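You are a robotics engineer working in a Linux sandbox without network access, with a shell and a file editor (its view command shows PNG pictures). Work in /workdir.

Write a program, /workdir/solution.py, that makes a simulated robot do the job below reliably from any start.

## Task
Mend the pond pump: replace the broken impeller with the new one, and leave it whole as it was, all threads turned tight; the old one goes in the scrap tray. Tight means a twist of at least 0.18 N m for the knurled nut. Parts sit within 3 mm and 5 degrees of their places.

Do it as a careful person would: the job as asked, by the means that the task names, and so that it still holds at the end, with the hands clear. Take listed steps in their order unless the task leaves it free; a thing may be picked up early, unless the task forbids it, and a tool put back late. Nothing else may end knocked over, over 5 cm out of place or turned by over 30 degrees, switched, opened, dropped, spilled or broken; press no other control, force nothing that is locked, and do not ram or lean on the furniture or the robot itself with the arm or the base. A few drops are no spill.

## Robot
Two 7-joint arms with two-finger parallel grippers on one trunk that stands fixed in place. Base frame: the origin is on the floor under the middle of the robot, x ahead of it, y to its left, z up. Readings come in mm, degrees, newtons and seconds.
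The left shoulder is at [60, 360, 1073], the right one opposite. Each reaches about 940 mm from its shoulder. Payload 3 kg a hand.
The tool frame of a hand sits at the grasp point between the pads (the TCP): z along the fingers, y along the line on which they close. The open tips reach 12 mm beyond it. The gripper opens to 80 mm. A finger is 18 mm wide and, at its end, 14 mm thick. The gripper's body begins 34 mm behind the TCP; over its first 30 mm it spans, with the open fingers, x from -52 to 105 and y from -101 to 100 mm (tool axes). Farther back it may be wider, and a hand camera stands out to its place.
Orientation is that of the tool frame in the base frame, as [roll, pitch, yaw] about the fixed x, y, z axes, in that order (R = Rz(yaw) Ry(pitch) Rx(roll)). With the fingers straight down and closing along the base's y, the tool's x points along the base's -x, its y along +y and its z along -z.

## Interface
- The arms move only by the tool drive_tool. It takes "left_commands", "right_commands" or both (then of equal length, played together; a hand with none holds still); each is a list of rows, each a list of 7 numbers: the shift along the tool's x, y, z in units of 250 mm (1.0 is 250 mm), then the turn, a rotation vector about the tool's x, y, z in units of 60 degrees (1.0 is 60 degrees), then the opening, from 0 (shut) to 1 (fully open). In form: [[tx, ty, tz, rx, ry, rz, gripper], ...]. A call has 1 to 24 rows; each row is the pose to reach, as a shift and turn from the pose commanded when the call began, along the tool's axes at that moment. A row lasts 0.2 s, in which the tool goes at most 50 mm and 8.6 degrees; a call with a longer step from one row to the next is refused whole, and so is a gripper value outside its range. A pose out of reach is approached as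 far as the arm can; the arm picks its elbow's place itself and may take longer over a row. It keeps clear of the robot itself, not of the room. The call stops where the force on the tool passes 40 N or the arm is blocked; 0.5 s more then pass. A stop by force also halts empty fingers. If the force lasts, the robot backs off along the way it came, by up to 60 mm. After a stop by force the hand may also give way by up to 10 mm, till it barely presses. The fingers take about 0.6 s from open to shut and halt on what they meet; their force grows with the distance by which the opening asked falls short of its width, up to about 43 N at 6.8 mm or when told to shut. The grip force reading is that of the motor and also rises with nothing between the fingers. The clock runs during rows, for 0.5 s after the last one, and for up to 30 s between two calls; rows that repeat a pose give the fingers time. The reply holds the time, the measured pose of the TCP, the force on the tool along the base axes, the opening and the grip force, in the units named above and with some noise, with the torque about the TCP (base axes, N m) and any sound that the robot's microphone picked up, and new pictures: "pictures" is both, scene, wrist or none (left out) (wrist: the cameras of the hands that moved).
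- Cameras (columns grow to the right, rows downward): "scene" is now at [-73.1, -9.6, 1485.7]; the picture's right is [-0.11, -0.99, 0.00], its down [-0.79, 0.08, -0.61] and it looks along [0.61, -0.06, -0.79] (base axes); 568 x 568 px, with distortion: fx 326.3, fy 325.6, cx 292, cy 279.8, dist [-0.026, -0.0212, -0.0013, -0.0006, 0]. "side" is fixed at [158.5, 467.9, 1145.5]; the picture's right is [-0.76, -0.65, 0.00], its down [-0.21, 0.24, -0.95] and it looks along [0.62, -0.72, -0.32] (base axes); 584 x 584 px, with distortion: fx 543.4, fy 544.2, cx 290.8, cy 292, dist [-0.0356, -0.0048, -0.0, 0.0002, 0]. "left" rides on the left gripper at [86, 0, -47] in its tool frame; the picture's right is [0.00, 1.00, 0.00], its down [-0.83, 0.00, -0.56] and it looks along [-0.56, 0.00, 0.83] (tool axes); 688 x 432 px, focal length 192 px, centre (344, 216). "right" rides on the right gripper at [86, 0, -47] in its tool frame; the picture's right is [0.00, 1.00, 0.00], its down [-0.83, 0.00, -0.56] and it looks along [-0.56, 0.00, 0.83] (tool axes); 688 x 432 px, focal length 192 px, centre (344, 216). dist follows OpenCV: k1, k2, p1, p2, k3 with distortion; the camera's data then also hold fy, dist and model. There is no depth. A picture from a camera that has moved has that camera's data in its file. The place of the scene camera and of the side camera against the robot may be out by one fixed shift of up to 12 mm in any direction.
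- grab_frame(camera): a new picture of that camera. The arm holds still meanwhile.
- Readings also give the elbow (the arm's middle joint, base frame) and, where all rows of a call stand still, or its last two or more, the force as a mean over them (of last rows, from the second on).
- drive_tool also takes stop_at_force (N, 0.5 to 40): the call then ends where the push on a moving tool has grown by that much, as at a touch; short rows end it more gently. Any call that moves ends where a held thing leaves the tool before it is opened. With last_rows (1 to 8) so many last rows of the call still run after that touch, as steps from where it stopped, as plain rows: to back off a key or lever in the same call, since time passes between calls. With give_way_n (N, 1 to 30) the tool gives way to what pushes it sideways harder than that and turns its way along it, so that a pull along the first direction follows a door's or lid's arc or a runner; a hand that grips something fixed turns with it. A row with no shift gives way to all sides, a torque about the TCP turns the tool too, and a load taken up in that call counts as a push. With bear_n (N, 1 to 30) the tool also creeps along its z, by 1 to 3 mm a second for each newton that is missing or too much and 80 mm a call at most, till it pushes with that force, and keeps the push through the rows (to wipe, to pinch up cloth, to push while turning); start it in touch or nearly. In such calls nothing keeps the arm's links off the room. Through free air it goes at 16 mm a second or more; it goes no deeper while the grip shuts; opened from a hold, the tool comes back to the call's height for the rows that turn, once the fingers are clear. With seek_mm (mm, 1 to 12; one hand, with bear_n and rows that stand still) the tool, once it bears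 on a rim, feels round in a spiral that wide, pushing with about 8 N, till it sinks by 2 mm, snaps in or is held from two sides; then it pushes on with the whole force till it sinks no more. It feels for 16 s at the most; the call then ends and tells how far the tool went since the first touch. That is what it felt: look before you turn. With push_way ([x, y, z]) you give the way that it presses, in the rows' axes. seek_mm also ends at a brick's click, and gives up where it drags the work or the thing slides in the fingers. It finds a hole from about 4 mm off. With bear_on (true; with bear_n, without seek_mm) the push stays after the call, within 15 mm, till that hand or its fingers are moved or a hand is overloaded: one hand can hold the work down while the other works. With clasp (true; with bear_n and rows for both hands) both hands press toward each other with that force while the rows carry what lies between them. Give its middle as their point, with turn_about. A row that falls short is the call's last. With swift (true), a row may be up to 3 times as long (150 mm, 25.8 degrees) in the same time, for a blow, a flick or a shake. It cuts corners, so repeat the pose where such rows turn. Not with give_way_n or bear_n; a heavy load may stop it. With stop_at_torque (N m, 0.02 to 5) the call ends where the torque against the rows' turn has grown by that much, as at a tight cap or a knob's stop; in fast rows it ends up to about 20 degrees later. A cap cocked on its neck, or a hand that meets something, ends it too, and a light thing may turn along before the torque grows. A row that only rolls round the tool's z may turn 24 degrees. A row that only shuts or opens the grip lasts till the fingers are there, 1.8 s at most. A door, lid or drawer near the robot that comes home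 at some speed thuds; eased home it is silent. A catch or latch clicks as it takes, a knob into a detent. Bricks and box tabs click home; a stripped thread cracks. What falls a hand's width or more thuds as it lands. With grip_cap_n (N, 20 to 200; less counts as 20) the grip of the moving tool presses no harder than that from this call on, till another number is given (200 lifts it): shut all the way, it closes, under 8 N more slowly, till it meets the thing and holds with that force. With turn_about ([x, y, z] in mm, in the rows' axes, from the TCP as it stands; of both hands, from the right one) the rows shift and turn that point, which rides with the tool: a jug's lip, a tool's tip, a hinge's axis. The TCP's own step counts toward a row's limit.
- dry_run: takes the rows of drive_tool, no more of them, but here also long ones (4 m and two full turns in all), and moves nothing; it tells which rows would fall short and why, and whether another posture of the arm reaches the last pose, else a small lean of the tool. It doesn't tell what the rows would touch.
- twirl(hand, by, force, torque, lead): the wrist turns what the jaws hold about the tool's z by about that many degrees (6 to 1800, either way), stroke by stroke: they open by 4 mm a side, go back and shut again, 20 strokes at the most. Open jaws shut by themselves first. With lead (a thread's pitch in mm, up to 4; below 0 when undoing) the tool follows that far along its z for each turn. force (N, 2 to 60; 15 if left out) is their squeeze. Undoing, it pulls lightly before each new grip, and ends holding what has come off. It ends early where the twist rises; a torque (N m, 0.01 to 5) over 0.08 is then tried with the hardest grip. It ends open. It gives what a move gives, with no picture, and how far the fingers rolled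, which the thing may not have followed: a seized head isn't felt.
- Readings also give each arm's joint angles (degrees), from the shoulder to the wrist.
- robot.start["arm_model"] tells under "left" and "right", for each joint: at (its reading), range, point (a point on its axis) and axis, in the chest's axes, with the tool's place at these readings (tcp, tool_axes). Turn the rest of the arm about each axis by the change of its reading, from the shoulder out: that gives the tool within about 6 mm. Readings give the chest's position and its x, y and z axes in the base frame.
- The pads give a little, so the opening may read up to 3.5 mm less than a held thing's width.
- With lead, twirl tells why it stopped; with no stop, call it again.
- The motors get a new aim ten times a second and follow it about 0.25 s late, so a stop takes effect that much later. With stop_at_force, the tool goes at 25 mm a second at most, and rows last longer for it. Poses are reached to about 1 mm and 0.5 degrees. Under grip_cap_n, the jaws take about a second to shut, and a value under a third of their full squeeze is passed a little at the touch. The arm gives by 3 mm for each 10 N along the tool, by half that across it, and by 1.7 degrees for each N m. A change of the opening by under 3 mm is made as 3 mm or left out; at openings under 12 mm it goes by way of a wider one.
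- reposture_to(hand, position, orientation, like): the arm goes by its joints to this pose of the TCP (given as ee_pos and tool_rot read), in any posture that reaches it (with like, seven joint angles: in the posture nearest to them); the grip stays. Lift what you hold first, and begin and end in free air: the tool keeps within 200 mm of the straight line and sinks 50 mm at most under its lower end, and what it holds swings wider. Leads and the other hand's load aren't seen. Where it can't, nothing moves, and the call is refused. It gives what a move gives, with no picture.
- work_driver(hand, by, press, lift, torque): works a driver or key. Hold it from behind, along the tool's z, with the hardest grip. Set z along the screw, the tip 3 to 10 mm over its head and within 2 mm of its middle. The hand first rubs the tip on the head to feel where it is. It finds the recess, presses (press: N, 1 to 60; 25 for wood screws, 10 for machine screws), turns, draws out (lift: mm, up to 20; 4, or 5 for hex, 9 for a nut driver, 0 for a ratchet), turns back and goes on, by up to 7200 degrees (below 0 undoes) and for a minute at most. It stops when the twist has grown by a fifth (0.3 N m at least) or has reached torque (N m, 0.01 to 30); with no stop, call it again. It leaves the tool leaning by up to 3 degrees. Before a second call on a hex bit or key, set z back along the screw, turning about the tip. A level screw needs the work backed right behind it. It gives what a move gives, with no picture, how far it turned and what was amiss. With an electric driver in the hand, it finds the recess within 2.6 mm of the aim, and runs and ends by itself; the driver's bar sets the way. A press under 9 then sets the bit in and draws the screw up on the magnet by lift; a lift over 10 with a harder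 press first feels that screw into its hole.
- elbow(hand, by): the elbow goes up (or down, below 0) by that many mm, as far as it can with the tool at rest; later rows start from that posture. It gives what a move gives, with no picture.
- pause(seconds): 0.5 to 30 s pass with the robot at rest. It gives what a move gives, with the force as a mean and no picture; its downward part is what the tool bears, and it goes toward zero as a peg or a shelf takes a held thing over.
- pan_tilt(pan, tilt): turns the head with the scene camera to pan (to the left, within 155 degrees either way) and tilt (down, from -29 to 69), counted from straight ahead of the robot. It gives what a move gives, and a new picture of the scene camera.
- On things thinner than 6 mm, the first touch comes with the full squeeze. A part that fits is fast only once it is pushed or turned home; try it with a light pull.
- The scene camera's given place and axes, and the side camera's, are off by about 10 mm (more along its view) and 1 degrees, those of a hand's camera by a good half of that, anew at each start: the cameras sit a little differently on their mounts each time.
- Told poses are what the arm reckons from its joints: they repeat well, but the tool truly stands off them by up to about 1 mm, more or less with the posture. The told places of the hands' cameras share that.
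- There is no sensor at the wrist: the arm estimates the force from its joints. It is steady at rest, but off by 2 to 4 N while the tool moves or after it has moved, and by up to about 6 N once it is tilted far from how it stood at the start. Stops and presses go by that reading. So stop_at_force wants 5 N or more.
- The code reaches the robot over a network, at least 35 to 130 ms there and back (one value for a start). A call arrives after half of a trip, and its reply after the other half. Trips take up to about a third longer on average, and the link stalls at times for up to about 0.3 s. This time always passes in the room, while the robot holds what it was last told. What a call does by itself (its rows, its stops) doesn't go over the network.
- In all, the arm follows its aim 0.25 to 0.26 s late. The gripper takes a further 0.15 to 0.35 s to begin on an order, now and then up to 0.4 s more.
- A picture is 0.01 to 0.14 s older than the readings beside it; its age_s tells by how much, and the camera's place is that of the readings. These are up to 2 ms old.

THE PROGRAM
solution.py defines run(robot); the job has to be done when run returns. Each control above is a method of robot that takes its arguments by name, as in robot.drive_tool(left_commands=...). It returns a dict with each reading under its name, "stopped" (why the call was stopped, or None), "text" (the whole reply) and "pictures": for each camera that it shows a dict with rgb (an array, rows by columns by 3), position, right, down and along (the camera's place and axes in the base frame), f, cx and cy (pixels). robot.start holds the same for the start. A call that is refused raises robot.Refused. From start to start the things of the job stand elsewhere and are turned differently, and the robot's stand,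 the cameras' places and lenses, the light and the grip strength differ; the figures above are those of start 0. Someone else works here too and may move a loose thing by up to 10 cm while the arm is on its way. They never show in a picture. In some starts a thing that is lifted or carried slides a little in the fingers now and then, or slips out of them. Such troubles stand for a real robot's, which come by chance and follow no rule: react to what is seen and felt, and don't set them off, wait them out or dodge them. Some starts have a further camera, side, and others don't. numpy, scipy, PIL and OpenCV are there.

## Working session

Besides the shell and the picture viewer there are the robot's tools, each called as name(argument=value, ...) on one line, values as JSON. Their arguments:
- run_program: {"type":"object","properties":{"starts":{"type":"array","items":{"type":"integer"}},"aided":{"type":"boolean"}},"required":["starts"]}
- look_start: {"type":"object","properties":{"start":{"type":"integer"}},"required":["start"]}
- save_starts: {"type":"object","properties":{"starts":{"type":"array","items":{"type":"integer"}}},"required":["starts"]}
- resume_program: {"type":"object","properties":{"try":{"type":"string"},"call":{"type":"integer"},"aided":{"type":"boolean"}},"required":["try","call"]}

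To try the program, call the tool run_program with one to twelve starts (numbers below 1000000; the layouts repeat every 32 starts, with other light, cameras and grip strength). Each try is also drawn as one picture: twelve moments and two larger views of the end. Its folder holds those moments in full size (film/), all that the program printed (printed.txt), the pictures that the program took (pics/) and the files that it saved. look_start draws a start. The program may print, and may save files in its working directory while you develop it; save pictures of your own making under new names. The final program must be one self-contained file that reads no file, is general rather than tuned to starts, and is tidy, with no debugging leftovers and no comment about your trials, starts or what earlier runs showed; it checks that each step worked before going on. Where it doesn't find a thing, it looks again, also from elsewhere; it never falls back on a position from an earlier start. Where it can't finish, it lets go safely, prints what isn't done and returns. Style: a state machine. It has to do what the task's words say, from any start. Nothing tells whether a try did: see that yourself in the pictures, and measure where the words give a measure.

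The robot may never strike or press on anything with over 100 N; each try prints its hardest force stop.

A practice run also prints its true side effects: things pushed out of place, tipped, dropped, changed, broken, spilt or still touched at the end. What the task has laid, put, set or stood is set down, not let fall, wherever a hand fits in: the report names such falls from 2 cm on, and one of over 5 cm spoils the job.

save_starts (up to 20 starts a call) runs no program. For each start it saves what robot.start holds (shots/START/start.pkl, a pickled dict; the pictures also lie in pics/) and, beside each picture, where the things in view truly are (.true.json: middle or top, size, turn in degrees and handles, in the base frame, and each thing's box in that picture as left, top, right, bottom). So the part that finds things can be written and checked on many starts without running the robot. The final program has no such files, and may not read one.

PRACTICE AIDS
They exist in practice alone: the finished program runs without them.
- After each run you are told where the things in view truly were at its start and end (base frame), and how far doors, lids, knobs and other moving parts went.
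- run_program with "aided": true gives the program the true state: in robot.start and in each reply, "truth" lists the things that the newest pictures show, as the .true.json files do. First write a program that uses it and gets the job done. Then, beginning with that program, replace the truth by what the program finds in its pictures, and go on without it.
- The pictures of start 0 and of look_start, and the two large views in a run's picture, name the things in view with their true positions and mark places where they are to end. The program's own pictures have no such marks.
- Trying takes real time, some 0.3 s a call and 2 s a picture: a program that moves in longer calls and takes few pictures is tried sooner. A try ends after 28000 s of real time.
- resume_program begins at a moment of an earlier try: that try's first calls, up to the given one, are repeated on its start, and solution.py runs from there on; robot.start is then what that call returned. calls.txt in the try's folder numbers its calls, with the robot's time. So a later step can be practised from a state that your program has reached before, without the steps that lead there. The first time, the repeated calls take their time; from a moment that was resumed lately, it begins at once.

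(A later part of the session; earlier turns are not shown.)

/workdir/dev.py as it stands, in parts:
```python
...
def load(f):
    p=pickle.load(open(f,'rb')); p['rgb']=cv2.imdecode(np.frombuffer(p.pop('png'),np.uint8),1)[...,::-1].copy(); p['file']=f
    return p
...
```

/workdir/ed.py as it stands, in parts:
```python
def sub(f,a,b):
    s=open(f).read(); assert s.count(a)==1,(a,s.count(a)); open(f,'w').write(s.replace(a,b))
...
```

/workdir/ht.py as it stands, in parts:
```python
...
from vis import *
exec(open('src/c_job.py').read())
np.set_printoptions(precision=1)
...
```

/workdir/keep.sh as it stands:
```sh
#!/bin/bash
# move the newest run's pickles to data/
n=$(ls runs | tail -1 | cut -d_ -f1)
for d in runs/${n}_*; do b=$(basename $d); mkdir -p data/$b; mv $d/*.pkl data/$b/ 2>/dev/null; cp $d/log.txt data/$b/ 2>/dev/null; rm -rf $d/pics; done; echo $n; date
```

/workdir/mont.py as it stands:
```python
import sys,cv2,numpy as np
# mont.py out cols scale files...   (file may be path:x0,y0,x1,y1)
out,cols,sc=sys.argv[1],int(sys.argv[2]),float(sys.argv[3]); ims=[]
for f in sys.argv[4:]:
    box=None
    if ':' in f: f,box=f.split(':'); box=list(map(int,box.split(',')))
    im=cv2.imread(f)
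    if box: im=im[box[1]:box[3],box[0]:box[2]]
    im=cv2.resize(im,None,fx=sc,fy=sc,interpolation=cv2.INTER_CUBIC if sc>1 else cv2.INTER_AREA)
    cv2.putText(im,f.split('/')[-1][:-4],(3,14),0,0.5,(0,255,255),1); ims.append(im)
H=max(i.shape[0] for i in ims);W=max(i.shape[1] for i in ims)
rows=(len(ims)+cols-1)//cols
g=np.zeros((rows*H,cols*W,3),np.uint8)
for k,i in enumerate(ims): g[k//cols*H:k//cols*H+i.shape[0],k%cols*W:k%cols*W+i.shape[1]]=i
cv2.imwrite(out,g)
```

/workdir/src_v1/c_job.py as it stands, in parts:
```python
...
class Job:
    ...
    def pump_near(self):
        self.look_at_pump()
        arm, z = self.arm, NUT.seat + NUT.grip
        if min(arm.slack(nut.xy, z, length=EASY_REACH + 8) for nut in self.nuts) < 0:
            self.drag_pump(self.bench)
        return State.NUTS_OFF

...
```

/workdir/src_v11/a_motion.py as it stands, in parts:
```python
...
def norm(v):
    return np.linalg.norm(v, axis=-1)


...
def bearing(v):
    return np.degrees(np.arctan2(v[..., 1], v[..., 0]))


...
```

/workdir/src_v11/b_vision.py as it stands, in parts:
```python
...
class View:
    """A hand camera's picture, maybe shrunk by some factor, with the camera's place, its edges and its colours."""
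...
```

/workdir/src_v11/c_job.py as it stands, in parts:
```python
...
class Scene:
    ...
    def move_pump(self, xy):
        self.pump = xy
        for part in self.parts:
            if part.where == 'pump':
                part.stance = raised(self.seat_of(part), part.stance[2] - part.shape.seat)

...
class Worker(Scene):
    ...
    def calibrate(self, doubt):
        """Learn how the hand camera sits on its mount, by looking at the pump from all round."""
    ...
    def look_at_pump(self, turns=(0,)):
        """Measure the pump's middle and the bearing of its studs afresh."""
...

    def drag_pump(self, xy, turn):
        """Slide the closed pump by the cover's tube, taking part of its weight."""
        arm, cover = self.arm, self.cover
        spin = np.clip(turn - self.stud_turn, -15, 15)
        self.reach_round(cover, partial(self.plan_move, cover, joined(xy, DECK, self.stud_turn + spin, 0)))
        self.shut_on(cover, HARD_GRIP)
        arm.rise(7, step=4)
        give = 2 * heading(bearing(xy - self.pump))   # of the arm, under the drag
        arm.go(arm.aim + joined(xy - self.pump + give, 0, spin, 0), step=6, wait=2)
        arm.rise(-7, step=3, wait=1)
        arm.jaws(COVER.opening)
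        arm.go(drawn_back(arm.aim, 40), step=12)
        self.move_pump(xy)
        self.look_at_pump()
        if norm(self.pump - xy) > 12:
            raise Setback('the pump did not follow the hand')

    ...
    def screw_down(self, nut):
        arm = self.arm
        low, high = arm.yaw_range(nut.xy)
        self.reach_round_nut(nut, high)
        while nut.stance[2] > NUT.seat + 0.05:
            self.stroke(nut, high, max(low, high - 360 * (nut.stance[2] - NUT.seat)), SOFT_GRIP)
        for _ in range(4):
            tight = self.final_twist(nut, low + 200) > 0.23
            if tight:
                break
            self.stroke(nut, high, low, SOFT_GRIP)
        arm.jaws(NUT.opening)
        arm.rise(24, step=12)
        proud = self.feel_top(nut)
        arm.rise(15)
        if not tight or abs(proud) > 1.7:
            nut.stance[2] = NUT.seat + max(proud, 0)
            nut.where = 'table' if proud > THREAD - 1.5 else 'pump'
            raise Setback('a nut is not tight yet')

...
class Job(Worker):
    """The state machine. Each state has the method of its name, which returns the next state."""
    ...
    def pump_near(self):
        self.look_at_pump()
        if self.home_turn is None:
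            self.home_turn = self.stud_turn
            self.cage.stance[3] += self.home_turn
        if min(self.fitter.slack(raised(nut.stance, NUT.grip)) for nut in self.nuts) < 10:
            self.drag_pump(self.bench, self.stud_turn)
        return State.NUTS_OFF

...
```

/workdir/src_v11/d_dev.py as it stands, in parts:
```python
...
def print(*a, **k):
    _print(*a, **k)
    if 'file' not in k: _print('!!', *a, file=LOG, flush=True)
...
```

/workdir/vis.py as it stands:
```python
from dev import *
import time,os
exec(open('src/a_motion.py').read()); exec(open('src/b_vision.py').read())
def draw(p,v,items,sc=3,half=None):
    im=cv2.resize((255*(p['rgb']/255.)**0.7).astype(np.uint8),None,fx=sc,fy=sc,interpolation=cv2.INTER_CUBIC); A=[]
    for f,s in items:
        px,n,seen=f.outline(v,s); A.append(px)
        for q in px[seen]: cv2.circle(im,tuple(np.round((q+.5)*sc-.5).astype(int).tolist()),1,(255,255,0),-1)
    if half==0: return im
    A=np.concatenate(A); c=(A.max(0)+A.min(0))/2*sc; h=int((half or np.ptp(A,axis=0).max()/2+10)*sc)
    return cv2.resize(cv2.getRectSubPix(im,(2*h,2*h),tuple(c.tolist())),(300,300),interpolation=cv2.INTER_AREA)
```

run_program(starts=[5018,6000,6003,6006,6009,6012,6015,6018,6021,6024,6027,6030])

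```text
start 5018: the program ran to its end; ended at 971 s after 463 calls; force stops 0; side effects: none; picture: runs/045_start5018/film.png
truly, at the start (base frame, mm): pump housing middle [746.0, 216.0, 783.0], turned -82.0 degrees; new impeller middle [579.0, 266.0, 774.0], turned 30.0 degrees; pump cover middle [730.0, 221.0, 826.0], turned -82.0 degrees; knurled nut middle [770.0, 253.0, 824.0], turned -82.0 degrees; knurled nut middle [683.0, 241.0, 824.0], turned -82.0 degrees; strainer cage middle [730.0, 221.0, 840.0], turned -82.0 degrees; scrap tray top [855.0, -44.0, 744.0], turned -78.0 degrees; parts board middle [741.0, 473.0, 753.0], turned -78.0 degrees
truly, at the end (base frame, mm): pump housing middle [745.0, 218.0, 783.0], turned -82.0 degrees; new impeller middle [729.0, 224.0, 796.0], turned 30.0 degrees; pump cover middle [729.0, 223.0, 826.0], turned -82.0 degrees; knurled nut middle [736.0, 173.0, 824.0], turned 30.0 degrees; knurled nut middle [770.0, 254.0, 824.0], turned 121.0 degrees; knurled nut middle [682.0, 242.0, 824.0], turned -157.0 degrees; strainer cage middle [729.0, 223.0, 840.0], turned -82.0 degrees; broken impeller middle [858.0, -45.0, 778.0], turned -82.0 degrees; scrap tray top [855.0, -44.0, 744.0], turned -78.0 degrees
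The pump is mended.

start 6000: the program ran to its end; ended at 1123 s after 501 calls; force stops 0; side effects: none; picture: runs/045_start6000/film.png
truly, at the start (base frame, mm): pump housing middle [692.0, -55.0, 783.0], turned -84.0 degrees; new impeller middle [712.0, 240.0, 774.0], turned 176.0 degrees; pump cover middle [677.0, -49.0, 826.0], turned -85.0 degrees; knurled nut middle [631.0, -28.0, 824.0], turned -84.0 degrees; strainer cage middle [677.0, -49.0, 840.0], turned -84.0 degrees; scrap tray top [724.0, -320.0, 744.0], turned -99.0 degrees; scrap tray middle [724.0, -320.0, 755.0], turned -99.0 degrees; parts board middle [805.0, 204.0, 753.0], turned -99.0 degrees; leaflet middle [987.0, -10.0, 873.0], turned -97.0 degrees
truly, at the end (base frame, mm): pump housing middle [691.0, -55.0, 783.0], turned -85.0 degrees; new impeller middle [675.0, -50.0, 796.0], turned 176.0 degrees; pump cover middle [675.0, -50.0, 826.0], turned -85.0 degrees; knurled nut middle [629.0, -28.0, 824.0], turned 78.0 degrees; strainer cage middle [675.0, -50.0, 840.0], turned -85.0 degrees; broken impeller middle [726.0, -321.0, 778.0], turned -84.0 degrees; scrap tray top [724.0, -320.0, 744.0], turned -99.0 degrees
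Trying to turn the nuts tight: the knurled nut is not where it was.
The pump is mended.

start 6003: the program ran to its end; ended at 1040 s after 504 calls; force stops 0; side effects: none; picture: runs/045_start6003/film.png
truly, at the start (base frame, mm): pump housing middle [775.0, 31.0, 783.0], turned -140.0 degrees; new impeller middle [745.0, 251.0, 774.0], turned -117.0 degrees; pump cover middle [771.0, 46.0, 826.0], turned -140.0 degrees; knurled nut middle [732.0, 13.0, 824.0], turned -140.0 degrees; knurled nut middle [762.0, 97.0, 824.0], turned -140.0 degrees; strainer cage middle [771.0, 46.0, 840.0], turned -140.0 degrees; scrap tray top [841.0, -180.0, 744.0], turned -96.0 degrees; parts board middle [893.0, 347.0, 753.0], turned -96.0 degrees; scrap tray middle [841.0, -180.0, 755.0], turned -96.0 degrees
truly, at the end (base frame, mm): pump housing middle [775.0, 31.0, 783.0], turned -140.0 degrees; new impeller middle [771.0, 47.0, 796.0], turned -117.0 degrees; pump cover middle [771.0, 47.0, 826.0], turned -140.0 degrees; knurled nut middle [732.0, 14.0, 824.0], turned -171.0 degrees; knurled nut middle [819.0, 30.0, 824.0], turned 50.0 degrees; knurled nut middle [762.0, 97.0, 824.0], turned 150.0 degrees; strainer cage middle [771.0, 47.0, 840.0], turned -140.0 degrees; broken impeller middle [846.0, -180.0, 778.0], turned -140.0 degrees; scrap tray top [841.0, -180.0, 744.0], turned -96.0 degrees
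The pump is mended.

start 6006: the program ran to its end; ended at 1318 s after 583 calls; force stops 0; side effects: none; picture: runs/045_start6006/film.png
truly, at the start (base frame, mm): pump housing middle [809.0, -64.0, 783.0], turned -124.0 degrees; new impeller middle [902.0, 203.0, 786.0], turned 58.0 degrees; pump cover middle [800.0, -50.0, 826.0], turned -124.0 degrees; knurled nut middle [778.0, -4.0, 824.0], turned -124.0 degrees; strainer cage middle [800.0, -50.0, 840.0], turned -124.0 degrees; scrap tray top [814.0, -280.0, 744.0], turned -94.0 degrees
truly, at the end (base frame, mm): pump housing middle [809.0, -64.0, 783.0], turned -118.0 degrees; new impeller middle [799.0, -50.0, 796.0], turned 57.0 degrees; pump cover middle [800.0, -51.0, 826.0], turned -118.0 degrees; knurled nut middle [773.0, -7.0, 824.0], turned 167.0 degrees; strainer cage middle [799.0, -51.0, 840.0], turned -118.0 degrees; broken impeller middle [818.0, -282.0, 778.0], turned -116.0 degrees; scrap tray top [814.0, -280.0, 744.0], turned -94.0 degrees
Trying to seat the new impeller: the new impeller slipped out of the fingers.
Trying to turn the nuts tight: the knurled nut slipped out of the fingers.
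Trying to turn the nuts tight: the knurled nut is not where it was.
The pump is mended.

start 6009: the program ran to its end; ended at 1024 s after 517 calls; force stops 0; side effects: none; picture: runs/045_start6009/film.png
truly, at the start (base frame, mm): pump housing middle [739.0, 339.0, 783.0], turned -73.0 degrees; new impeller middle [602.0, 574.0, 774.0], turned -52.0 degrees; pump cover middle [723.0, 341.0, 826.0], turned -73.0 degrees; knurled nut middle [673.0, 353.0, 824.0], turned -73.0 degrees; strainer cage middle [723.0, 341.0, 840.0], turned -73.0 degrees; scrap tray top [785.0, 15.0, 744.0], turned -81.0 degrees; scrap tray middle [785.0, 15.0, 755.0], turned -81.0 degrees; parts board middle [703.0, 538.0, 753.0], turned -81.0 degrees
truly, at the end (base frame, mm): pump housing middle [737.0, 339.0, 783.0], turned -73.0 degrees; new impeller middle [721.0, 341.0, 796.0], turned -52.0 degrees; pump cover middle [721.0, 341.0, 826.0], turned -73.0 degrees; knurled nut middle [735.0, 292.0, 824.0], turned 110.0 degrees; knurled nut middle [755.0, 378.0, 824.0], turned -110.0 degrees; knurled nut middle [671.0, 353.0, 824.0], turned 85.0 degrees; strainer cage middle [721.0, 341.0, 840.0], turned -73.0 degrees; broken impeller middle [789.0, 12.0, 778.0], turned -73.0 degrees; scrap tray top [785.0, 15.0, 744.0], turned -81.0 degrees
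Trying to take the cover off: the pump cover slipped out of the fingers.
The pump is mended.

start 6012: the program ran to its end; ended at 1052 s after 491 calls; force stops 0; side effects: none; picture: runs/045_start6012/film.png
truly, at the start (base frame, mm): pump housing middle [760.0, 113.0, 783.0], turned -93.0 degrees; new impeller middle [818.0, 386.0, 774.0], turned 129.0 degrees; pump cover middle [746.0, 120.0, 826.0], turned -93.0 degrees; knurled nut middle [792.0, 143.0, 824.0], turned -93.0 degrees; knurled nut middle [704.0, 149.0, 824.0], turned -93.0 degrees; strainer cage middle [746.0, 120.0, 840.0], turned -93.0 degrees; scrap tray top [752.0, -135.0, 744.0], turned -92.0 degrees; scrap tray middle [752.0, -135.0, 755.0], turned -92.0 degrees
truly, at the end (base frame, mm): pump housing middle [761.0, 113.0, 783.0], turned -94.0 degrees; new impeller middle [747.0, 121.0, 796.0], turned 129.0 degrees; pump cover middle [747.0, 120.0, 826.0], turned -93.0 degrees; knurled nut middle [792.0, 144.0, 824.0], turned -133.0 degrees; knurled nut middle [704.0, 149.0, 824.0], turned -149.0 degrees; strainer cage middle [747.0, 121.0, 840.0], turned -93.0 degrees; broken impeller middle [755.0, -136.0, 778.0], turned -93.0 degrees; scrap tray top [752.0, -135.0, 744.0], turned -92.0 degrees
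Trying to turn the nuts tight: the knurled nut slipped out of the fingers.
The pump is mended.

start 6015: the program ran to its end; ended at 973 s after 483 calls; force stops 0; side effects: none; picture: runs/045_start6015/film.png
truly, at the start (base frame, mm): pump housing middle [720.0, -103.0, 783.0], turned -78.0 degrees; new impeller middle [706.0, 135.0, 774.0], turned 127.0 degrees; pump cover middle [704.0, -100.0, 826.0], turned -78.0 degrees; knurled nut middle [742.0, -66.0, 824.0], turned -78.0 degrees; knurled nut middle [656.0, -83.0, 824.0], turned -78.0 degrees; strainer cage middle [704.0, -99.0, 840.0], turned -78.0 degrees; scrap tray top [730.0, -410.0, 744.0], turned -104.0 degrees; scrap tray middle [730.0, -410.0, 755.0], turned -104.0 degrees; parts board middle [764.0, 72.0, 753.0], turned -80.0 degrees
truly, at the end (base frame, mm): pump housing middle [719.0, -104.0, 783.0], turned -79.0 degrees; new impeller middle [703.0, -100.0, 796.0], turned 126.0 degrees; pump cover middle [703.0, -101.0, 826.0], turned -78.0 degrees; knurled nut middle [741.0, -66.0, 824.0], turned 169.0 degrees; knurled nut middle [655.0, -84.0, 824.0], turned 125.0 degrees; strainer cage middle [703.0, -100.0, 840.0], turned -78.0 degrees; broken impeller middle [733.0, -414.0, 778.0], turned -79.0 degrees; scrap tray top [730.0, -410.0, 744.0], turned -104.0 degrees
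The pump is mended.

start 6018: the program ran to its end; ended at 1013 s after 501 calls; force stops 0; side effects: none; picture: runs/045_start6018/film.png
truly, at the start (base frame, mm): pump housing middle [818.0, 125.0, 783.0], turned -138.0 degrees; new impeller middle [657.0, 280.0, 774.0], turned -136.0 degrees; pump cover middle [814.0, 141.0, 826.0], turned -138.0 degrees; knurled nut middle [803.0, 191.0, 824.0], turned -138.0 degrees; strainer cage middle [814.0, 141.0, 840.0], turned -138.0 degrees; scrap tray top [822.0, -138.0, 744.0], turned -86.0 degrees; parts board middle [713.0, 302.0, 753.0], turned -95.0 degrees; scrap tray middle [822.0, -138.0, 755.0], turned -86.0 degrees
truly, at the end (base frame, mm): pump housing middle [818.0, 126.0, 783.0], turned -137.0 degrees; new impeller middle [814.0, 142.0, 796.0], turned -135.0 degrees; pump cover middle [814.0, 141.0, 826.0], turned -137.0 degrees; knurled nut middle [776.0, 107.0, 824.0], turned 155.0 degrees; knurled nut middle [802.0, 191.0, 824.0], turned 123.0 degrees; strainer cage middle [814.0, 141.0, 840.0], turned -138.0 degrees; broken impeller middle [824.0, -140.0, 778.0], turned -138.0 degrees; scrap tray top [822.0, -138.0, 744.0], turned -86.0 degrees
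The pump is mended.

start 6021: the program ran to its end; ended at 997 s after 491 calls; force stops 0; side effects: none; picture: runs/045_start6021/film.png
truly, at the start (base frame, mm): pump housing middle [709.0, 351.0, 783.0], turned -139.0 degrees; new impeller middle [709.0, 635.0, 774.0], turned 97.0 degrees; pump cover middle [704.0, 367.0, 826.0], turned -139.0 degrees; knurled nut middle [666.0, 333.0, 824.0], turned -139.0 degrees; knurled nut middle [695.0, 417.0, 824.0], turned -139.0 degrees; strainer cage middle [704.0, 367.0, 840.0], turned -139.0 degrees; scrap tray top [804.0, 74.0, 744.0], turned -76.0 degrees
truly, at the end (base frame, mm): pump housing middle [707.0, 350.0, 783.0], turned -139.0 degrees; new impeller middle [703.0, 366.0, 796.0], turned 98.0 degrees; pump cover middle [703.0, 366.0, 826.0], turned -139.0 degrees; knurled nut middle [664.0, 333.0, 824.0], turned 96.0 degrees; knurled nut middle [693.0, 416.0, 824.0], turned 122.0 degrees; strainer cage middle [703.0, 366.0, 840.0], turned -139.0 degrees; broken impeller middle [809.0, 75.0, 765.0], turned 114.0 degrees; scrap tray top [804.0, 74.0, 744.0], turned -76.0 degrees
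Trying to take the cover off: the pump cover slipped out of the fingers.
Trying to put the broken impeller in the tray: the broken impeller slipped out of the fingers.
The pump is mended.

start 6024: the program ran to its end; ended at 1058 s after 510 calls; force stops 0; side effects: none; picture: runs/045_start6024/film.png
truly, at the start (base frame, mm): pump housing middle [753.0, -70.0, 783.0], turned -59.0 degrees; new impeller middle [694.0, 320.0, 774.0], turned -47.0 degrees; pump cover middle [737.0, -71.0, 826.0], turned -59.0 degrees; knurled nut middle [761.0, -26.0, 824.0], turned -59.0 degrees; strainer cage middle [737.0, -71.0, 840.0], turned -59.0 degrees; scrap tray top [802.0, -302.0, 744.0], turned -95.0 degrees; parts board middle [733.0, 239.0, 753.0], turned -105.0 degrees; scrap tray middle [802.0, -302.0, 755.0], turned -95.0 degrees
truly, at the end (base frame, mm): pump housing middle [751.0, -70.0, 783.0], turned -59.0 degrees; new impeller middle [735.0, -72.0, 796.0], turned -47.0 degrees; pump cover middle [735.0, -72.0, 826.0], turned -59.0 degrees; knurled nut middle [759.0, -27.0, 824.0], turned -151.0 degrees; knurled nut middle [683.0, -73.0, 824.0], turned 110.0 degrees; strainer cage middle [734.0, -72.0, 840.0], turned -59.0 degrees; broken impeller middle [805.0, -304.0, 778.0], turned -59.0 degrees; scrap tray top [802.0, -302.0, 744.0], turned -95.0 degrees
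The pump is mended.

start 6027: the program ran to its end; ended at 939 s after 478 calls; force stops 0; side effects: none; picture: runs/045_start6027/film.png
truly, at the start (base frame, mm): pump housing middle [741.0, 152.0, 783.0], turned -97.0 degrees; new impeller middle [643.0, 499.0, 774.0], turned 49.0 degrees; pump cover middle [727.0, 161.0, 826.0], turned -97.0 degrees; knurled nut middle [721.0, 110.0, 824.0], turned -97.0 degrees; knurled nut middle [686.0, 191.0, 824.0], turned -97.0 degrees; strainer cage middle [727.0, 161.0, 840.0], turned -97.0 degrees; scrap tray top [778.0, -61.0, 744.0], turned -87.0 degrees; scrap tray middle [778.0, -61.0, 755.0], turned -87.0 degrees; parts board middle [751.0, 468.0, 753.0], turned -87.0 degrees
truly, at the end (base frame, mm): pump housing middle [741.0, 153.0, 783.0], turned -97.0 degrees; new impeller middle [727.0, 162.0, 796.0], turned 49.0 degrees; pump cover middle [727.0, 162.0, 826.0], turned -98.0 degrees; knurled nut middle [721.0, 111.0, 824.0], turned 163.0 degrees; knurled nut middle [686.0, 193.0, 824.0], turned 162.0 degrees; strainer cage middle [727.0, 162.0, 840.0], turned -97.0 degrees; broken impeller middle [783.0, -61.0, 778.0], turned -97.0 degrees; scrap tray top [778.0, -61.0, 744.0], turned -87.0 degrees
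The pump is mended.

start 6030: the program ran to its end; ended at 991 s after 470 calls; force stops 0; side effects: none; picture: runs/045_start6030/film.png
truly, at the start (base frame, mm): pump housing middle [749.0, 80.0, 783.0], turned -110.0 degrees; new impeller middle [761.0, 410.0, 774.0], turned 128.0 degrees; pump cover middle [738.0, 91.0, 826.0], turned -110.0 degrees; knurled nut middle [706.0, 131.0, 824.0], turned -110.0 degrees; strainer cage middle [738.0, 91.0, 840.0], turned -110.0 degrees; scrap tray top [849.0, -157.0, 744.0], turned -91.0 degrees; parts board middle [863.0, 373.0, 753.0], turned -91.0 degrees; scrap tray middle [849.0, -157.0, 755.0], turned -91.0 degrees
truly, at the end (base frame, mm): pump housing middle [748.0, 80.0, 783.0], turned -110.0 degrees; new impeller middle [737.0, 92.0, 796.0], turned 128.0 degrees; pump cover middle [738.0, 92.0, 826.0], turned -110.0 degrees; knurled nut middle [720.0, 44.0, 824.0], turned 85.0 degrees; knurled nut middle [787.0, 101.0, 824.0], turned -112.0 degrees; knurled nut middle [704.0, 131.0, 824.0], turned -153.0 degrees; strainer cage middle [737.0, 92.0, 840.0], turned -111.0 degrees; broken impeller middle [854.0, -158.0, 778.0], turned -111.0 degrees; scrap tray top [849.0, -157.0, 744.0], turned -91.0 degrees
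The pump is mended.
```

```bash
cd /workdir && cmp solution.py final_v11.py && cmp solution.py runs/045_start6030/solution.py && echo "same as the tried program"; for s in 6021 6006; do echo "== $s"; ls runs/045_start$s/pics | grep png | tr '\n' ' '; echo; done; python3 mont.py /tmp/ends.png 4 0.75 $(for d in runs/045_*; do echo $d/film.png:120,600,520,1000; done)
```

```text
same as the tried program
== 6021
000_left.png 000_right.png 000_scene.png 000_side.png 002_left.png 005_right.png 009_left.png 010_left.png 012_left.png 013_left.png 015_left.png 016_left.png 017_left.png 019_left.png 020_left.png 022_left.png 024_left.png 025_left.png 026_left.png 040_left.png 041_left.png 043_left.png 096_left.png 097_left.png 147_left.png 148_left.png 196_left.png 203_left.png 204_left.png 206_left.png 207_left.png 208_left.png 209_left.png 220_left.png 230_left.png 231_left.png 232_left.png 233_left.png 234_left.png 235_left.png 237_left.png 247_left.png 248_left.png 250_left.png 251_left.png 252_left.png 267_left.png 268_left.png 269_left.png 270_left.png 284_left.png 285_left.png 286_left.png 287_left.png 297_left.png 361_left.png 362_left.png 364_left.png 365_left.png 374_left.png 438_left.png 440_left.png 441_left.png 442_left.png 451_left.png 506_left.png 507_left.png 516_left.png 517_left.png 518_left.png 520_left.png 521_left.png 
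== 6006
000_left.png 000_right.png 000_scene.png 000_side.png 002_right.png 004_left.png 009_right.png 010_right.png 012_right.png 013_right.png 015_right.png 016_right.png 017_right.png 023_left.png 024_left.png 026_left.png 027_left.png 029_left.png 030_left.png 032_left.png 033_left.png 035_left.png 036_left.png 042_right.png 055_right.png 056_right.png 067_right.png 068_right.png 069_right.png 120_right.png 121_right.png 170_right.png 171_right.png 218_right.png 229_right.png 230_right.png 244_right.png 248_left.png 256_left.png 257_left.png 258_left.png 259_left.png 260_left.png 265_right.png 274_right.png 275_right.png 277_right.png 278_right.png 279_right.png 280_right.png 281_right.png 296_right.png 297_right.png 298_right.png 299_right.png 313_right.png 314_right.png 315_right.png 316_right.png 327_right.png 392_right.png 393_right.png 394_right.png 395_right.png 402_right.png 403_right.png 404_right.png 406_right.png 407_right.png 408_right.png 409_right.png 410_right.png 411_right.png 420_right.png 485_right.png 486_right.png 487_right.png 488_right.png 491_right.png 492_right.png 493_right.png 494_right.png 495_right.png 496_right.png 498_right.png 499_right.png 500_right.png 513_right.png 570_right.png 571_right.png 580_right.png 581_right.png 590_right.png 591_right.png 601_right.png 602_right.png 611_right.png 612_right.png 613_right.png 614_right.png 615_right.png 
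```

View /tmp/ends.png

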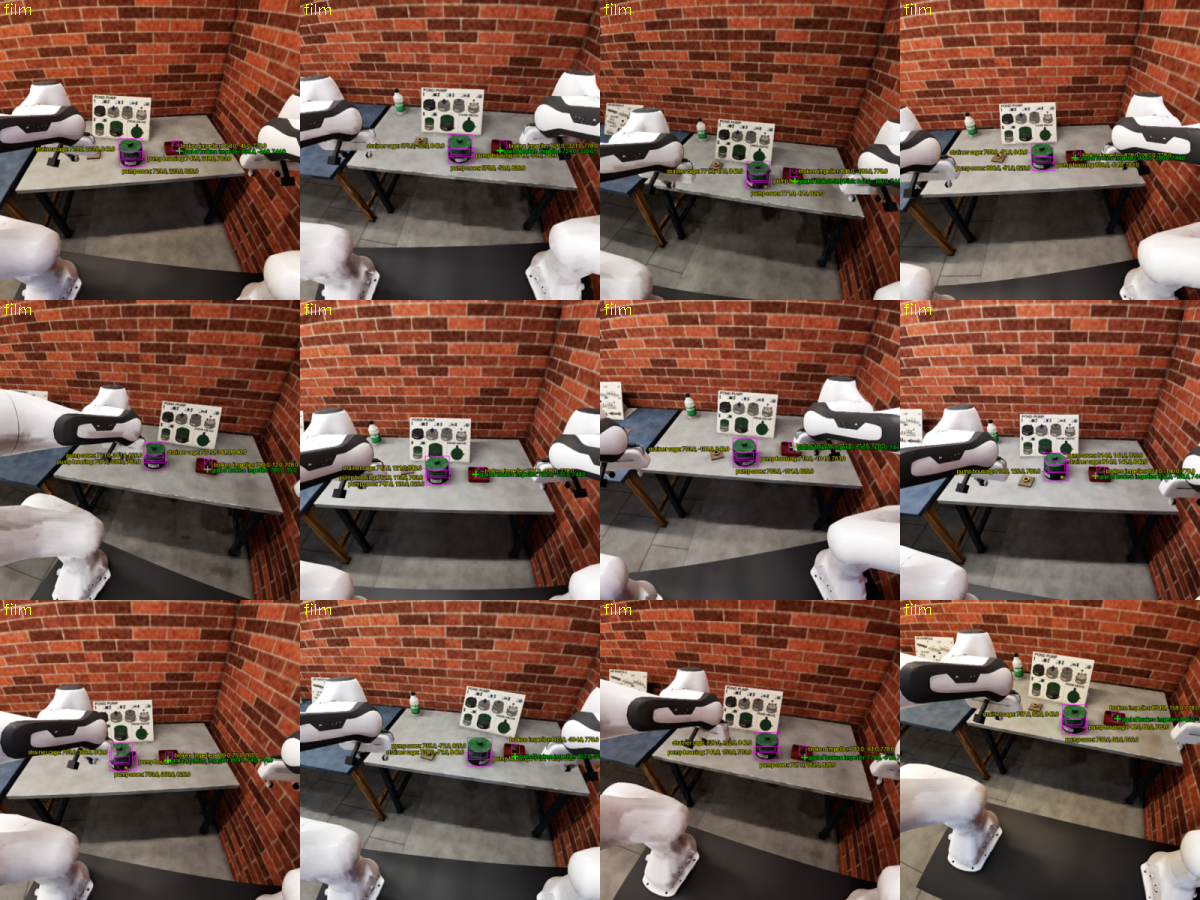

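View /workdir/runs/045_start6021/film.png

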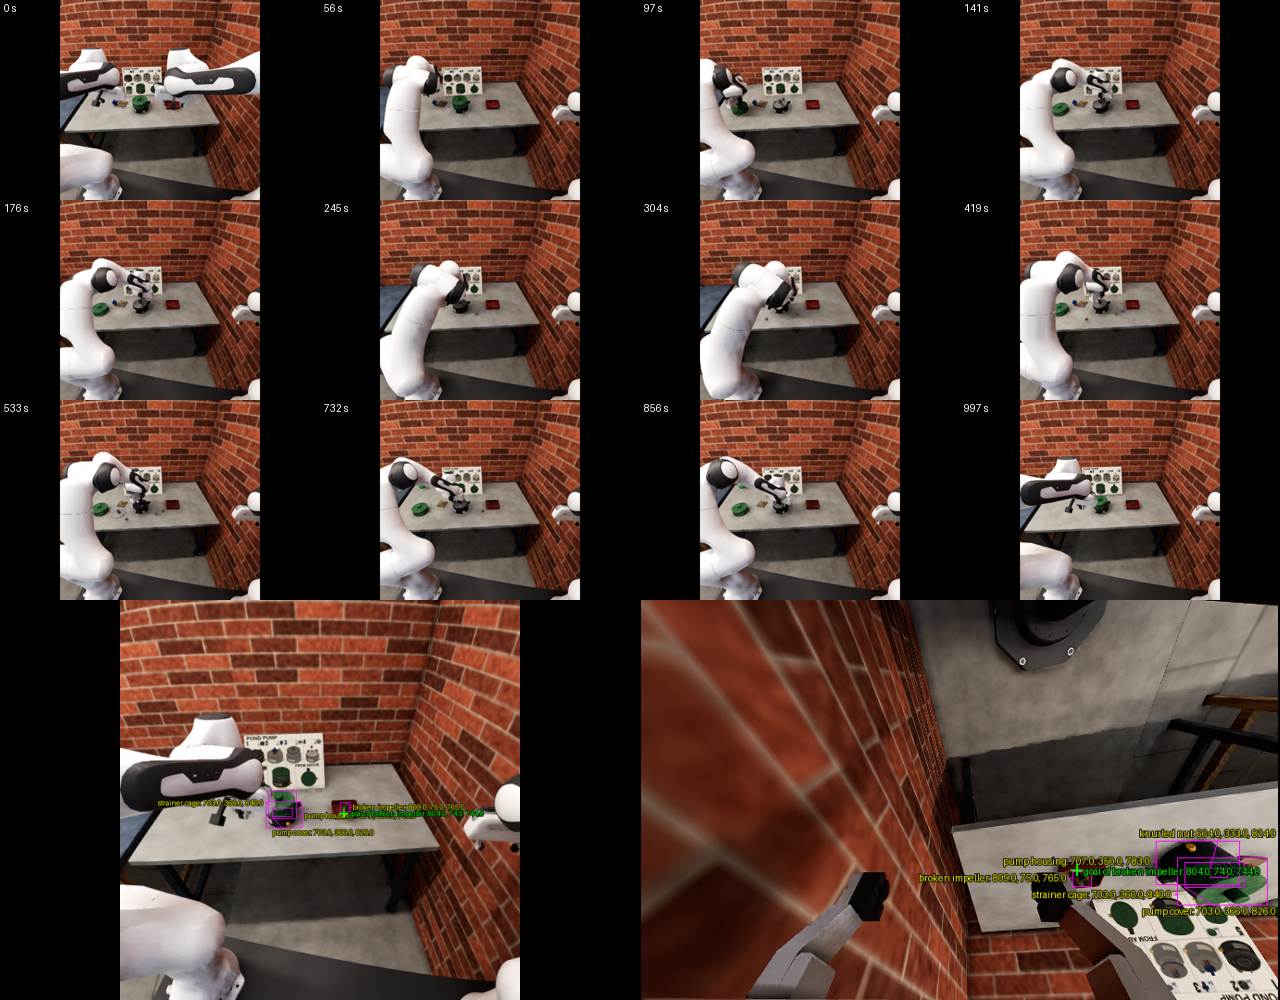

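```bash
cd /workdir && cat > r06.py <<'EOF'
import json, glob
from ht import *
np.set_printoptions(precision=1, suppress=True, linewidth=200)
def pic(n):
    f=glob.glob(f'runs/045_start6006/pics/{n:03d}_*.json')[0]; p=json.load(open(f)); p['rgb']=cv2.imread(f[:-4]+'png')[...,::-1]; return p
j=Job(R); j.arm=j.fitter=j.arms[1]; j.use=lambda a:None
j.move_pump(np.array([800.,-50.]))
V=[View(pic(n)) for n in (10,12,13,15,16)]; j.look_round=lambda xy,z,t:[V.pop(0) for _ in t]
j.calibrate(20); m=j.arm.mount; print(m,j.pump); j.cage.where='table'
def tcp(n):
    v=View(pic(n)); A=v.told_axes.as_matrix(); z=A@[0,-0.56,0.83]; x=A@[0,-0.83,-0.56]
    return v.told_place-86*x+47*z, round(float(bearing(-x))), round(float(np.degrees(np.arccos(min(-z[2]/norm(z),1)))))
for n in (55,67,120,229,570,580,590,601,611,612):
    j.look_round=lambda *a:[View(pic(n),m)]
    try: j.look_at_pump(); print(n,j.pump,round(j.stud_turn,1),tcp(n+1))
    except Exception as e: print(n,repr(e))
EOF
python3 r06.py; P=runs/045_start6006/pics; python3 mont.py /tmp/m1.png 3 0.7 $P/055_right.png $P/570_right.png $P/571_right.png $P/580_right.png $P/581_right.png $P/590_right.png $P/601_right.png $P/602_right.png $P/611_right.png; grep -h "= look_at_pump\|===== pump_back\|===== pump_near\|===== cage_on" data/04[123]_*/log.txt | awk '/pump_near/{getline; h=$0} /pump_back/{on=1; s=""; n=0; next} /cage_on/{if(on&&n>1)print "home" h " ->" s; on=0} on{s=s $0; n++}' | sed 's/= look_at_pump//g; s/  */ /g'
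```

```text
[-1.5  3.5  8.2  0.1 -0.2 -0.6] [800.4 -50.3]
55 [800.6 -49.8] -4.4 (array([795.4, -50.7, 879.2]), 26, 8)
67 [718.1 -85.3] 1.2 (array([718.9, -83.7, 885.7]), 23, 0)
120 [717.9 -85.2] 1.2 (array([693.3, -42.5, 879.7]), -72, 0)
229 Setback('the pump is not to be seen')
570 [718.8 -85.3] 1.2 (array([714.5, -87.1, 879.9]), 31, 8)
580 [802.1 -50.5] 1.0 (array([796.5, -51.9, 879.6]), 31, 8)
590 [799.9 -50.5] 1.4 (array([794.7, -52.3, 880.1]), 31, 9)
601 [800.9 -50. ] 1.6 (array([795.2, -51.1, 879.6]), 31, 8)
611 [800.1 -50.7] 1.4 (array([786.6, -56.7, 885.9]), -52, 0)
612 [799.5 -50.4] 1.8 (array([784.3, -55.8, 885.3]), 68, 0)
home [791.7 63.9] -37.8 -> [721.4 94.4] -37.8 [791.2 64.6] -36.4
home [729.6 221.3] 37.8 -> [732.3 223.2] 38.0 [728.8 222.3] 37.8
home [720.4 0. ] -12.2 -> [684.9 22.1] -14.2 [722. -0.7] -13.4
```

View /tmp/m1.png

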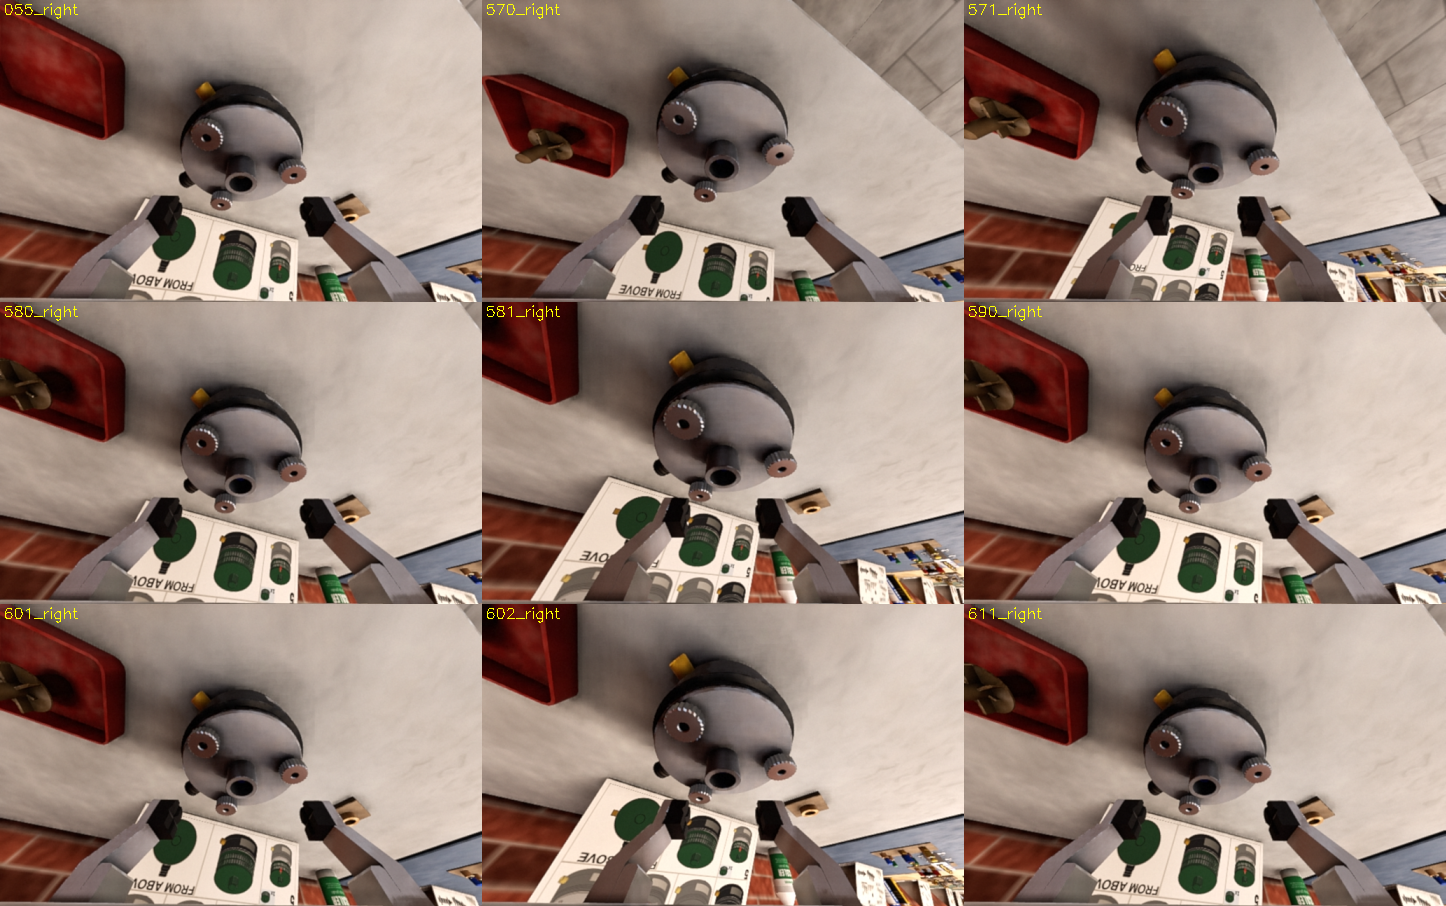

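```bash
cd /workdir && python3 - <<'EOF'
from ed import *
f='src/c_job.py'
sub(f,'''        for _ in range(4):
            if norm(self.pump - self.home) > 2.5 or abs(self.stud_turn - self.home_turn) > 4:
                self.drag_pump(self.home, self.home_turn)
''','''        for gain in (1, 2, 3, 4, 4):   # the pump may follow only a part of the hand's turn
            askew = self.home_turn - self.stud_turn
            if norm(self.pump - self.home) > 2.5 or abs(askew) > 3.5:
                self.drag_pump(self.home, np.clip(gain * askew, -20, 20))
''')
sub(f,'''    def drag_pump(self, xy, turn):
        """Slide the closed pump by the cover's tube, taking part of its weight."""
        arm, cover = self.arm, self.cover
        spin = np.clip(turn - self.stud_turn, -15, 15)
''','''    def drag_pump(self, xy, spin=0):
        """Slide and turn the closed pump by the cover's tube, taking part of its weight."""
        arm, cover = self.arm, self.cover
''')
sub(f,"self.drag_pump(self.bench, self.stud_turn)","self.drag_pump(self.bench)")
EOF
rm -rf runs/045_*/pics; cat src/[a-d]_*.py > solution.py
```

```text
(no output)
```

run_program(starts=[6006])

```text
start 6006: the program ran to its end; ended at 1152 s after 512 calls; force stops 0; side effects: none; picture: runs/046_start6006/film.png
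truly, at the start (base frame, mm): pump housing middle [809.0, -64.0, 783.0], turned -124.0 degrees; new impeller middle [902.0, 203.0, 786.0], turned 58.0 degrees; pump cover middle [800.0, -50.0, 826.0], turned -124.0 degrees; knurled nut middle [778.0, -4.0, 824.0], turned -124.0 degrees; strainer cage middle [800.0, -50.0, 840.0], turned -124.0 degrees; scrap tray top [814.0, -280.0, 744.0], turned -94.0 degrees
truly, at the end (base frame, mm): pump housing middle [809.0, -65.0, 783.0], turned -121.0 degrees; new impeller middle [800.0, -51.0, 796.0], turned 56.0 degrees; pump cover middle [801.0, -51.0, 826.0], turned -121.0 degrees; knurled nut middle [774.0, -96.0, 824.0], turned 109.0 degrees; knurled nut middle [775.0, -7.0, 824.0], turned 168.0 degrees; strainer cage middle [800.0, -52.0, 840.0], turned -121.0 degrees; broken impeller middle [817.0, -283.0, 778.0], turned -118.0 degrees; scrap tray top [814.0, -280.0, 744.0], turned -94.0 degrees
Trying to undo the nuts: the knurled nut slipped out of the fingers.
The pump is mended.
```

```bash
cd /workdir && ./keep.sh; grep -h "drag_pump\|= look_at_pump\|===== pump_\|===== cage_on" data/046_start6006/log.txt | awk '/pump_near|pump_back/{on=1} /nuts_off/{on=0} on' | sed 's/  */ /g' | grep -v reach_round | cut -c1-150
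```

```text
046
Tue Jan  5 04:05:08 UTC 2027
===== pump_near after call 39
 = look_at_pump [799.5 -50.3] -3.8
44 149s r pump_near.drag_pump.shut_on.jaws [799.7 -50.3 833.3 25.9 -8. ] F [ 1.5 0. -0.4] T -0.37 g 29.0
45 150s r pump_near.drag_pump.rise [799.7 -50.3 833.3 25.9 -8. ] F [ 6.1 1.8 -11.7] T -0.04 g 29.0
46 154s r pump_near.drag_pump [717.2 -85.7 833.4 26. -7.8] F [ 5.6 3.7 -14. ] T 0.09 g 28.4
47 156s r pump_near.drag_pump.rise [717.1 -85.7 833.3 26. -7.9] F [ 0.2 1.2 -1. ] T 0.0 g 28.4
48 157s r pump_near.drag_pump.jaws [717.1 -85.8 833.4 26. -8. ] F [ 1. 1. -1.7] T 0.09 g 44.4
49 158s r pump_near.drag_pump [712.7 -88.2 872.9 25.9 -8. ] F [ 1.6 -0.5 -2.5] T -0.13 g 44.4
50 160s r pump_near.drag_pump.look_at_pump.look_round.look.travel [718.7 -84.6 884.6 22.8 -0.3] F [ 1.5 0.2 -0.6] T 0.01 g 80.0
 = look_at_pump [718.2 -85.4] 1.4
 = look_at_pump [718.2 -85.2] 1.6
 = look_at_pump [718.5 -85. ] 1.8
 = look_at_pump [718.6 -85.2] 1.4
 = look_at_pump [718.8 -84.8] 1.8
 = look_at_pump [718.9 -84.9] 1.6
 = look_at_pump [719.7 -84.3] 1.8
 = look_at_pump [719.7 -84.4] 1.8
 = look_at_pump [719.9 -83.9] 1.8
===== pump_back after call 474
 = look_at_pump [719.7 -84.2] 1.6
479 1082s r pump_back.drag_pump.shut_on.jaws [720.3 -84.1 834. 31.5 -8. ] F [-0.5 -0.2 0.5] T 0.29 g 29.1
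480 1083s r pump_back.drag_pump.rise [720.1 -84.1 834.1 31.5 -8. ] F [ 3.6 2.4 -12.2] T -0.02 g 29.1
481 1087s r pump_back.drag_pump [800.7 -50.6 834. 26.3 -7.8] F [ -4.3 -3.8 -11.7] T 0.1 g 28.8
482 1089s r pump_back.drag_pump.rise [801.7 -50.7 834.3 25.9 -8. ] F [-6.3 -5.7 -0.4] T -0.03 g 28.6
483 1091s r pump_back.drag_pump.jaws [801.9 -50.7 834.6 25.8 -8. ] F [ 0.9 -0.9 0.2] T 0.1 g 43.6
484 1092s r pump_back.drag_pump [797.1 -52.3 872.7 26.3 -7.9] F [ 0.3 -0.6 -2.1] T -0.17 g 43.6
485 1094s r pump_back.drag_pump.look_at_pump.look_round.look.travel [784.8 -56.4 885.1 22.7 -0. ] F [ 0.5 0.6 -0.7] T 0.01 g 79.6
 = look_at_pump [800.7 -51. ] -0.6
===== cage_on after call 485
 = look_at_pump [800.9 -51.2] -0.6
```

```bash
cd /workdir && cat mkres.py; ls data/046_start6006 | grep '^s04'; sed -i 's/or abs(askew) > 3.5:/or abs(askew) > 2.5:/' src/c_job.py; grep -n "askew" src/c_job.py
```

```text
"""build a dev solution that resumes from a stored picture's state: mkres.py dir pic STATE [last state] [extra code]"""
import sys,pickle,base64,zlib,glob,numpy as np
d,n,state=sys.argv[1],int(sys.argv[2]),sys.argv[3]; stop=sys.argv[4]; extra=sys.argv[5] if len(sys.argv)>5 else 'pass'
st=pickle.load(open(f'data/{d}/v{n:03d}.pkl','rb'))['state']; tb=pickle.load(open(f'data/{d}/table.pkl','rb'))
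blob=base64.b64encode(zlib.compress(pickle.dumps((st,{k:v.astype(np.float16) for k,v in tb.items()})))).decode()
src=''.join(open(f).read() for f in sorted(glob.glob('src/[a-d]_*.py')))
src=src.replace("state, setbacks = State.SURVEY, 0",f"state, setbacks = State.{state}, 0").replace("while state is not State.DONE and",f"while state is not State.{stop} and")
src+=f'''
def run(robot):
    import base64,zlib
    st,tb=pickle.loads(zlib.decompress(base64.b64decode("{blob}")))
    j=D.job=Job(robot)
    for q,v in zip(j.parts,st['parts']): vars(q).update(v)
    for a,v in zip(j.arms,st['arms']): vars(a).update(v)
    vars(j).update(st['job']); j.table=TableMap.__new__(TableMap); vars(j.table).update({{k:v.astype(float) for k,v in tb.items()}})
    j.fitter,j.arm=j.arms[st['fitter']],j.arms[st['arm']]; j.tight=[j.parts[k] for k in st['tight']]
    try:
        exec({extra!r},globals(),dict(j=j)); j.run()
    except Exception: print(traceback.format_exc())
'''
open('solution.py','w').write(src)
s0404_nuts_on.pkl
s0474_nuts_on.pkl
s0474_pump_back.pkl
s0485_cage_on.pkl
977:            askew = self.home_turn - self.stud_turn
978:            if norm(self.pump - self.home) > 2.5 or abs(askew) > 2.5:
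979:                self.drag_pump(self.home, np.clip(gain * askew, -20, 20))
```

```bash
cd /workdir && n=$(grep -A3 "===== pump_back" data/046_start6006/log.txt | grep -o "pic [0-9]*" | cut -d' ' -f2); echo $n; python3 mkres.py 046_start6006 $n PUMP_BACK CAGE_ON "j.pump_back(); j.home_turn -= 5; j.pump_back(); j.home_turn += 14; j.pump_back(); j.home_turn -= 9"
```

```text
70
```

resume_program(try="046_start6006", call=474)

```text
start 6006: the program ran to its end; ended at 1236 s after 96 calls; force stops 0; side effects: none; picture: runs/047_start6006/film.png
truly, at the start (base frame, mm): pump housing middle [809.0, -64.0, 783.0], turned -124.0 degrees; new impeller middle [902.0, 203.0, 786.0], turned 58.0 degrees; pump cover middle [800.0, -50.0, 826.0], turned -124.0 degrees; knurled nut middle [778.0, -4.0, 824.0], turned -124.0 degrees; strainer cage middle [800.0, -50.0, 840.0], turned -124.0 degrees; scrap tray top [814.0, -280.0, 744.0], turned -94.0 degrees
truly, at the end (base frame, mm): pump housing middle [811.0, -64.0, 783.0], turned -122.0 degrees; new impeller middle [802.0, -50.0, 796.0], turned 54.0 degrees; pump cover middle [803.0, -50.0, 826.0], turned -122.0 degrees; knurled nut middle [774.0, -94.0, 824.0], turned 108.0 degrees; knurled nut middle [853.0, -53.0, 824.0], turned 30.0 degrees; knurled nut middle [778.0, -5.0, 824.0], turned 166.0 degrees; strainer cage middle [762.0, -532.0, 777.0], turned -124.0 degrees; broken impeller middle [817.0, -283.0, 778.0], turned -118.0 degrees; scrap tray top [814.0, -280.0, 744.0], turned -94.0 degrees
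Not done: press the cage on
```

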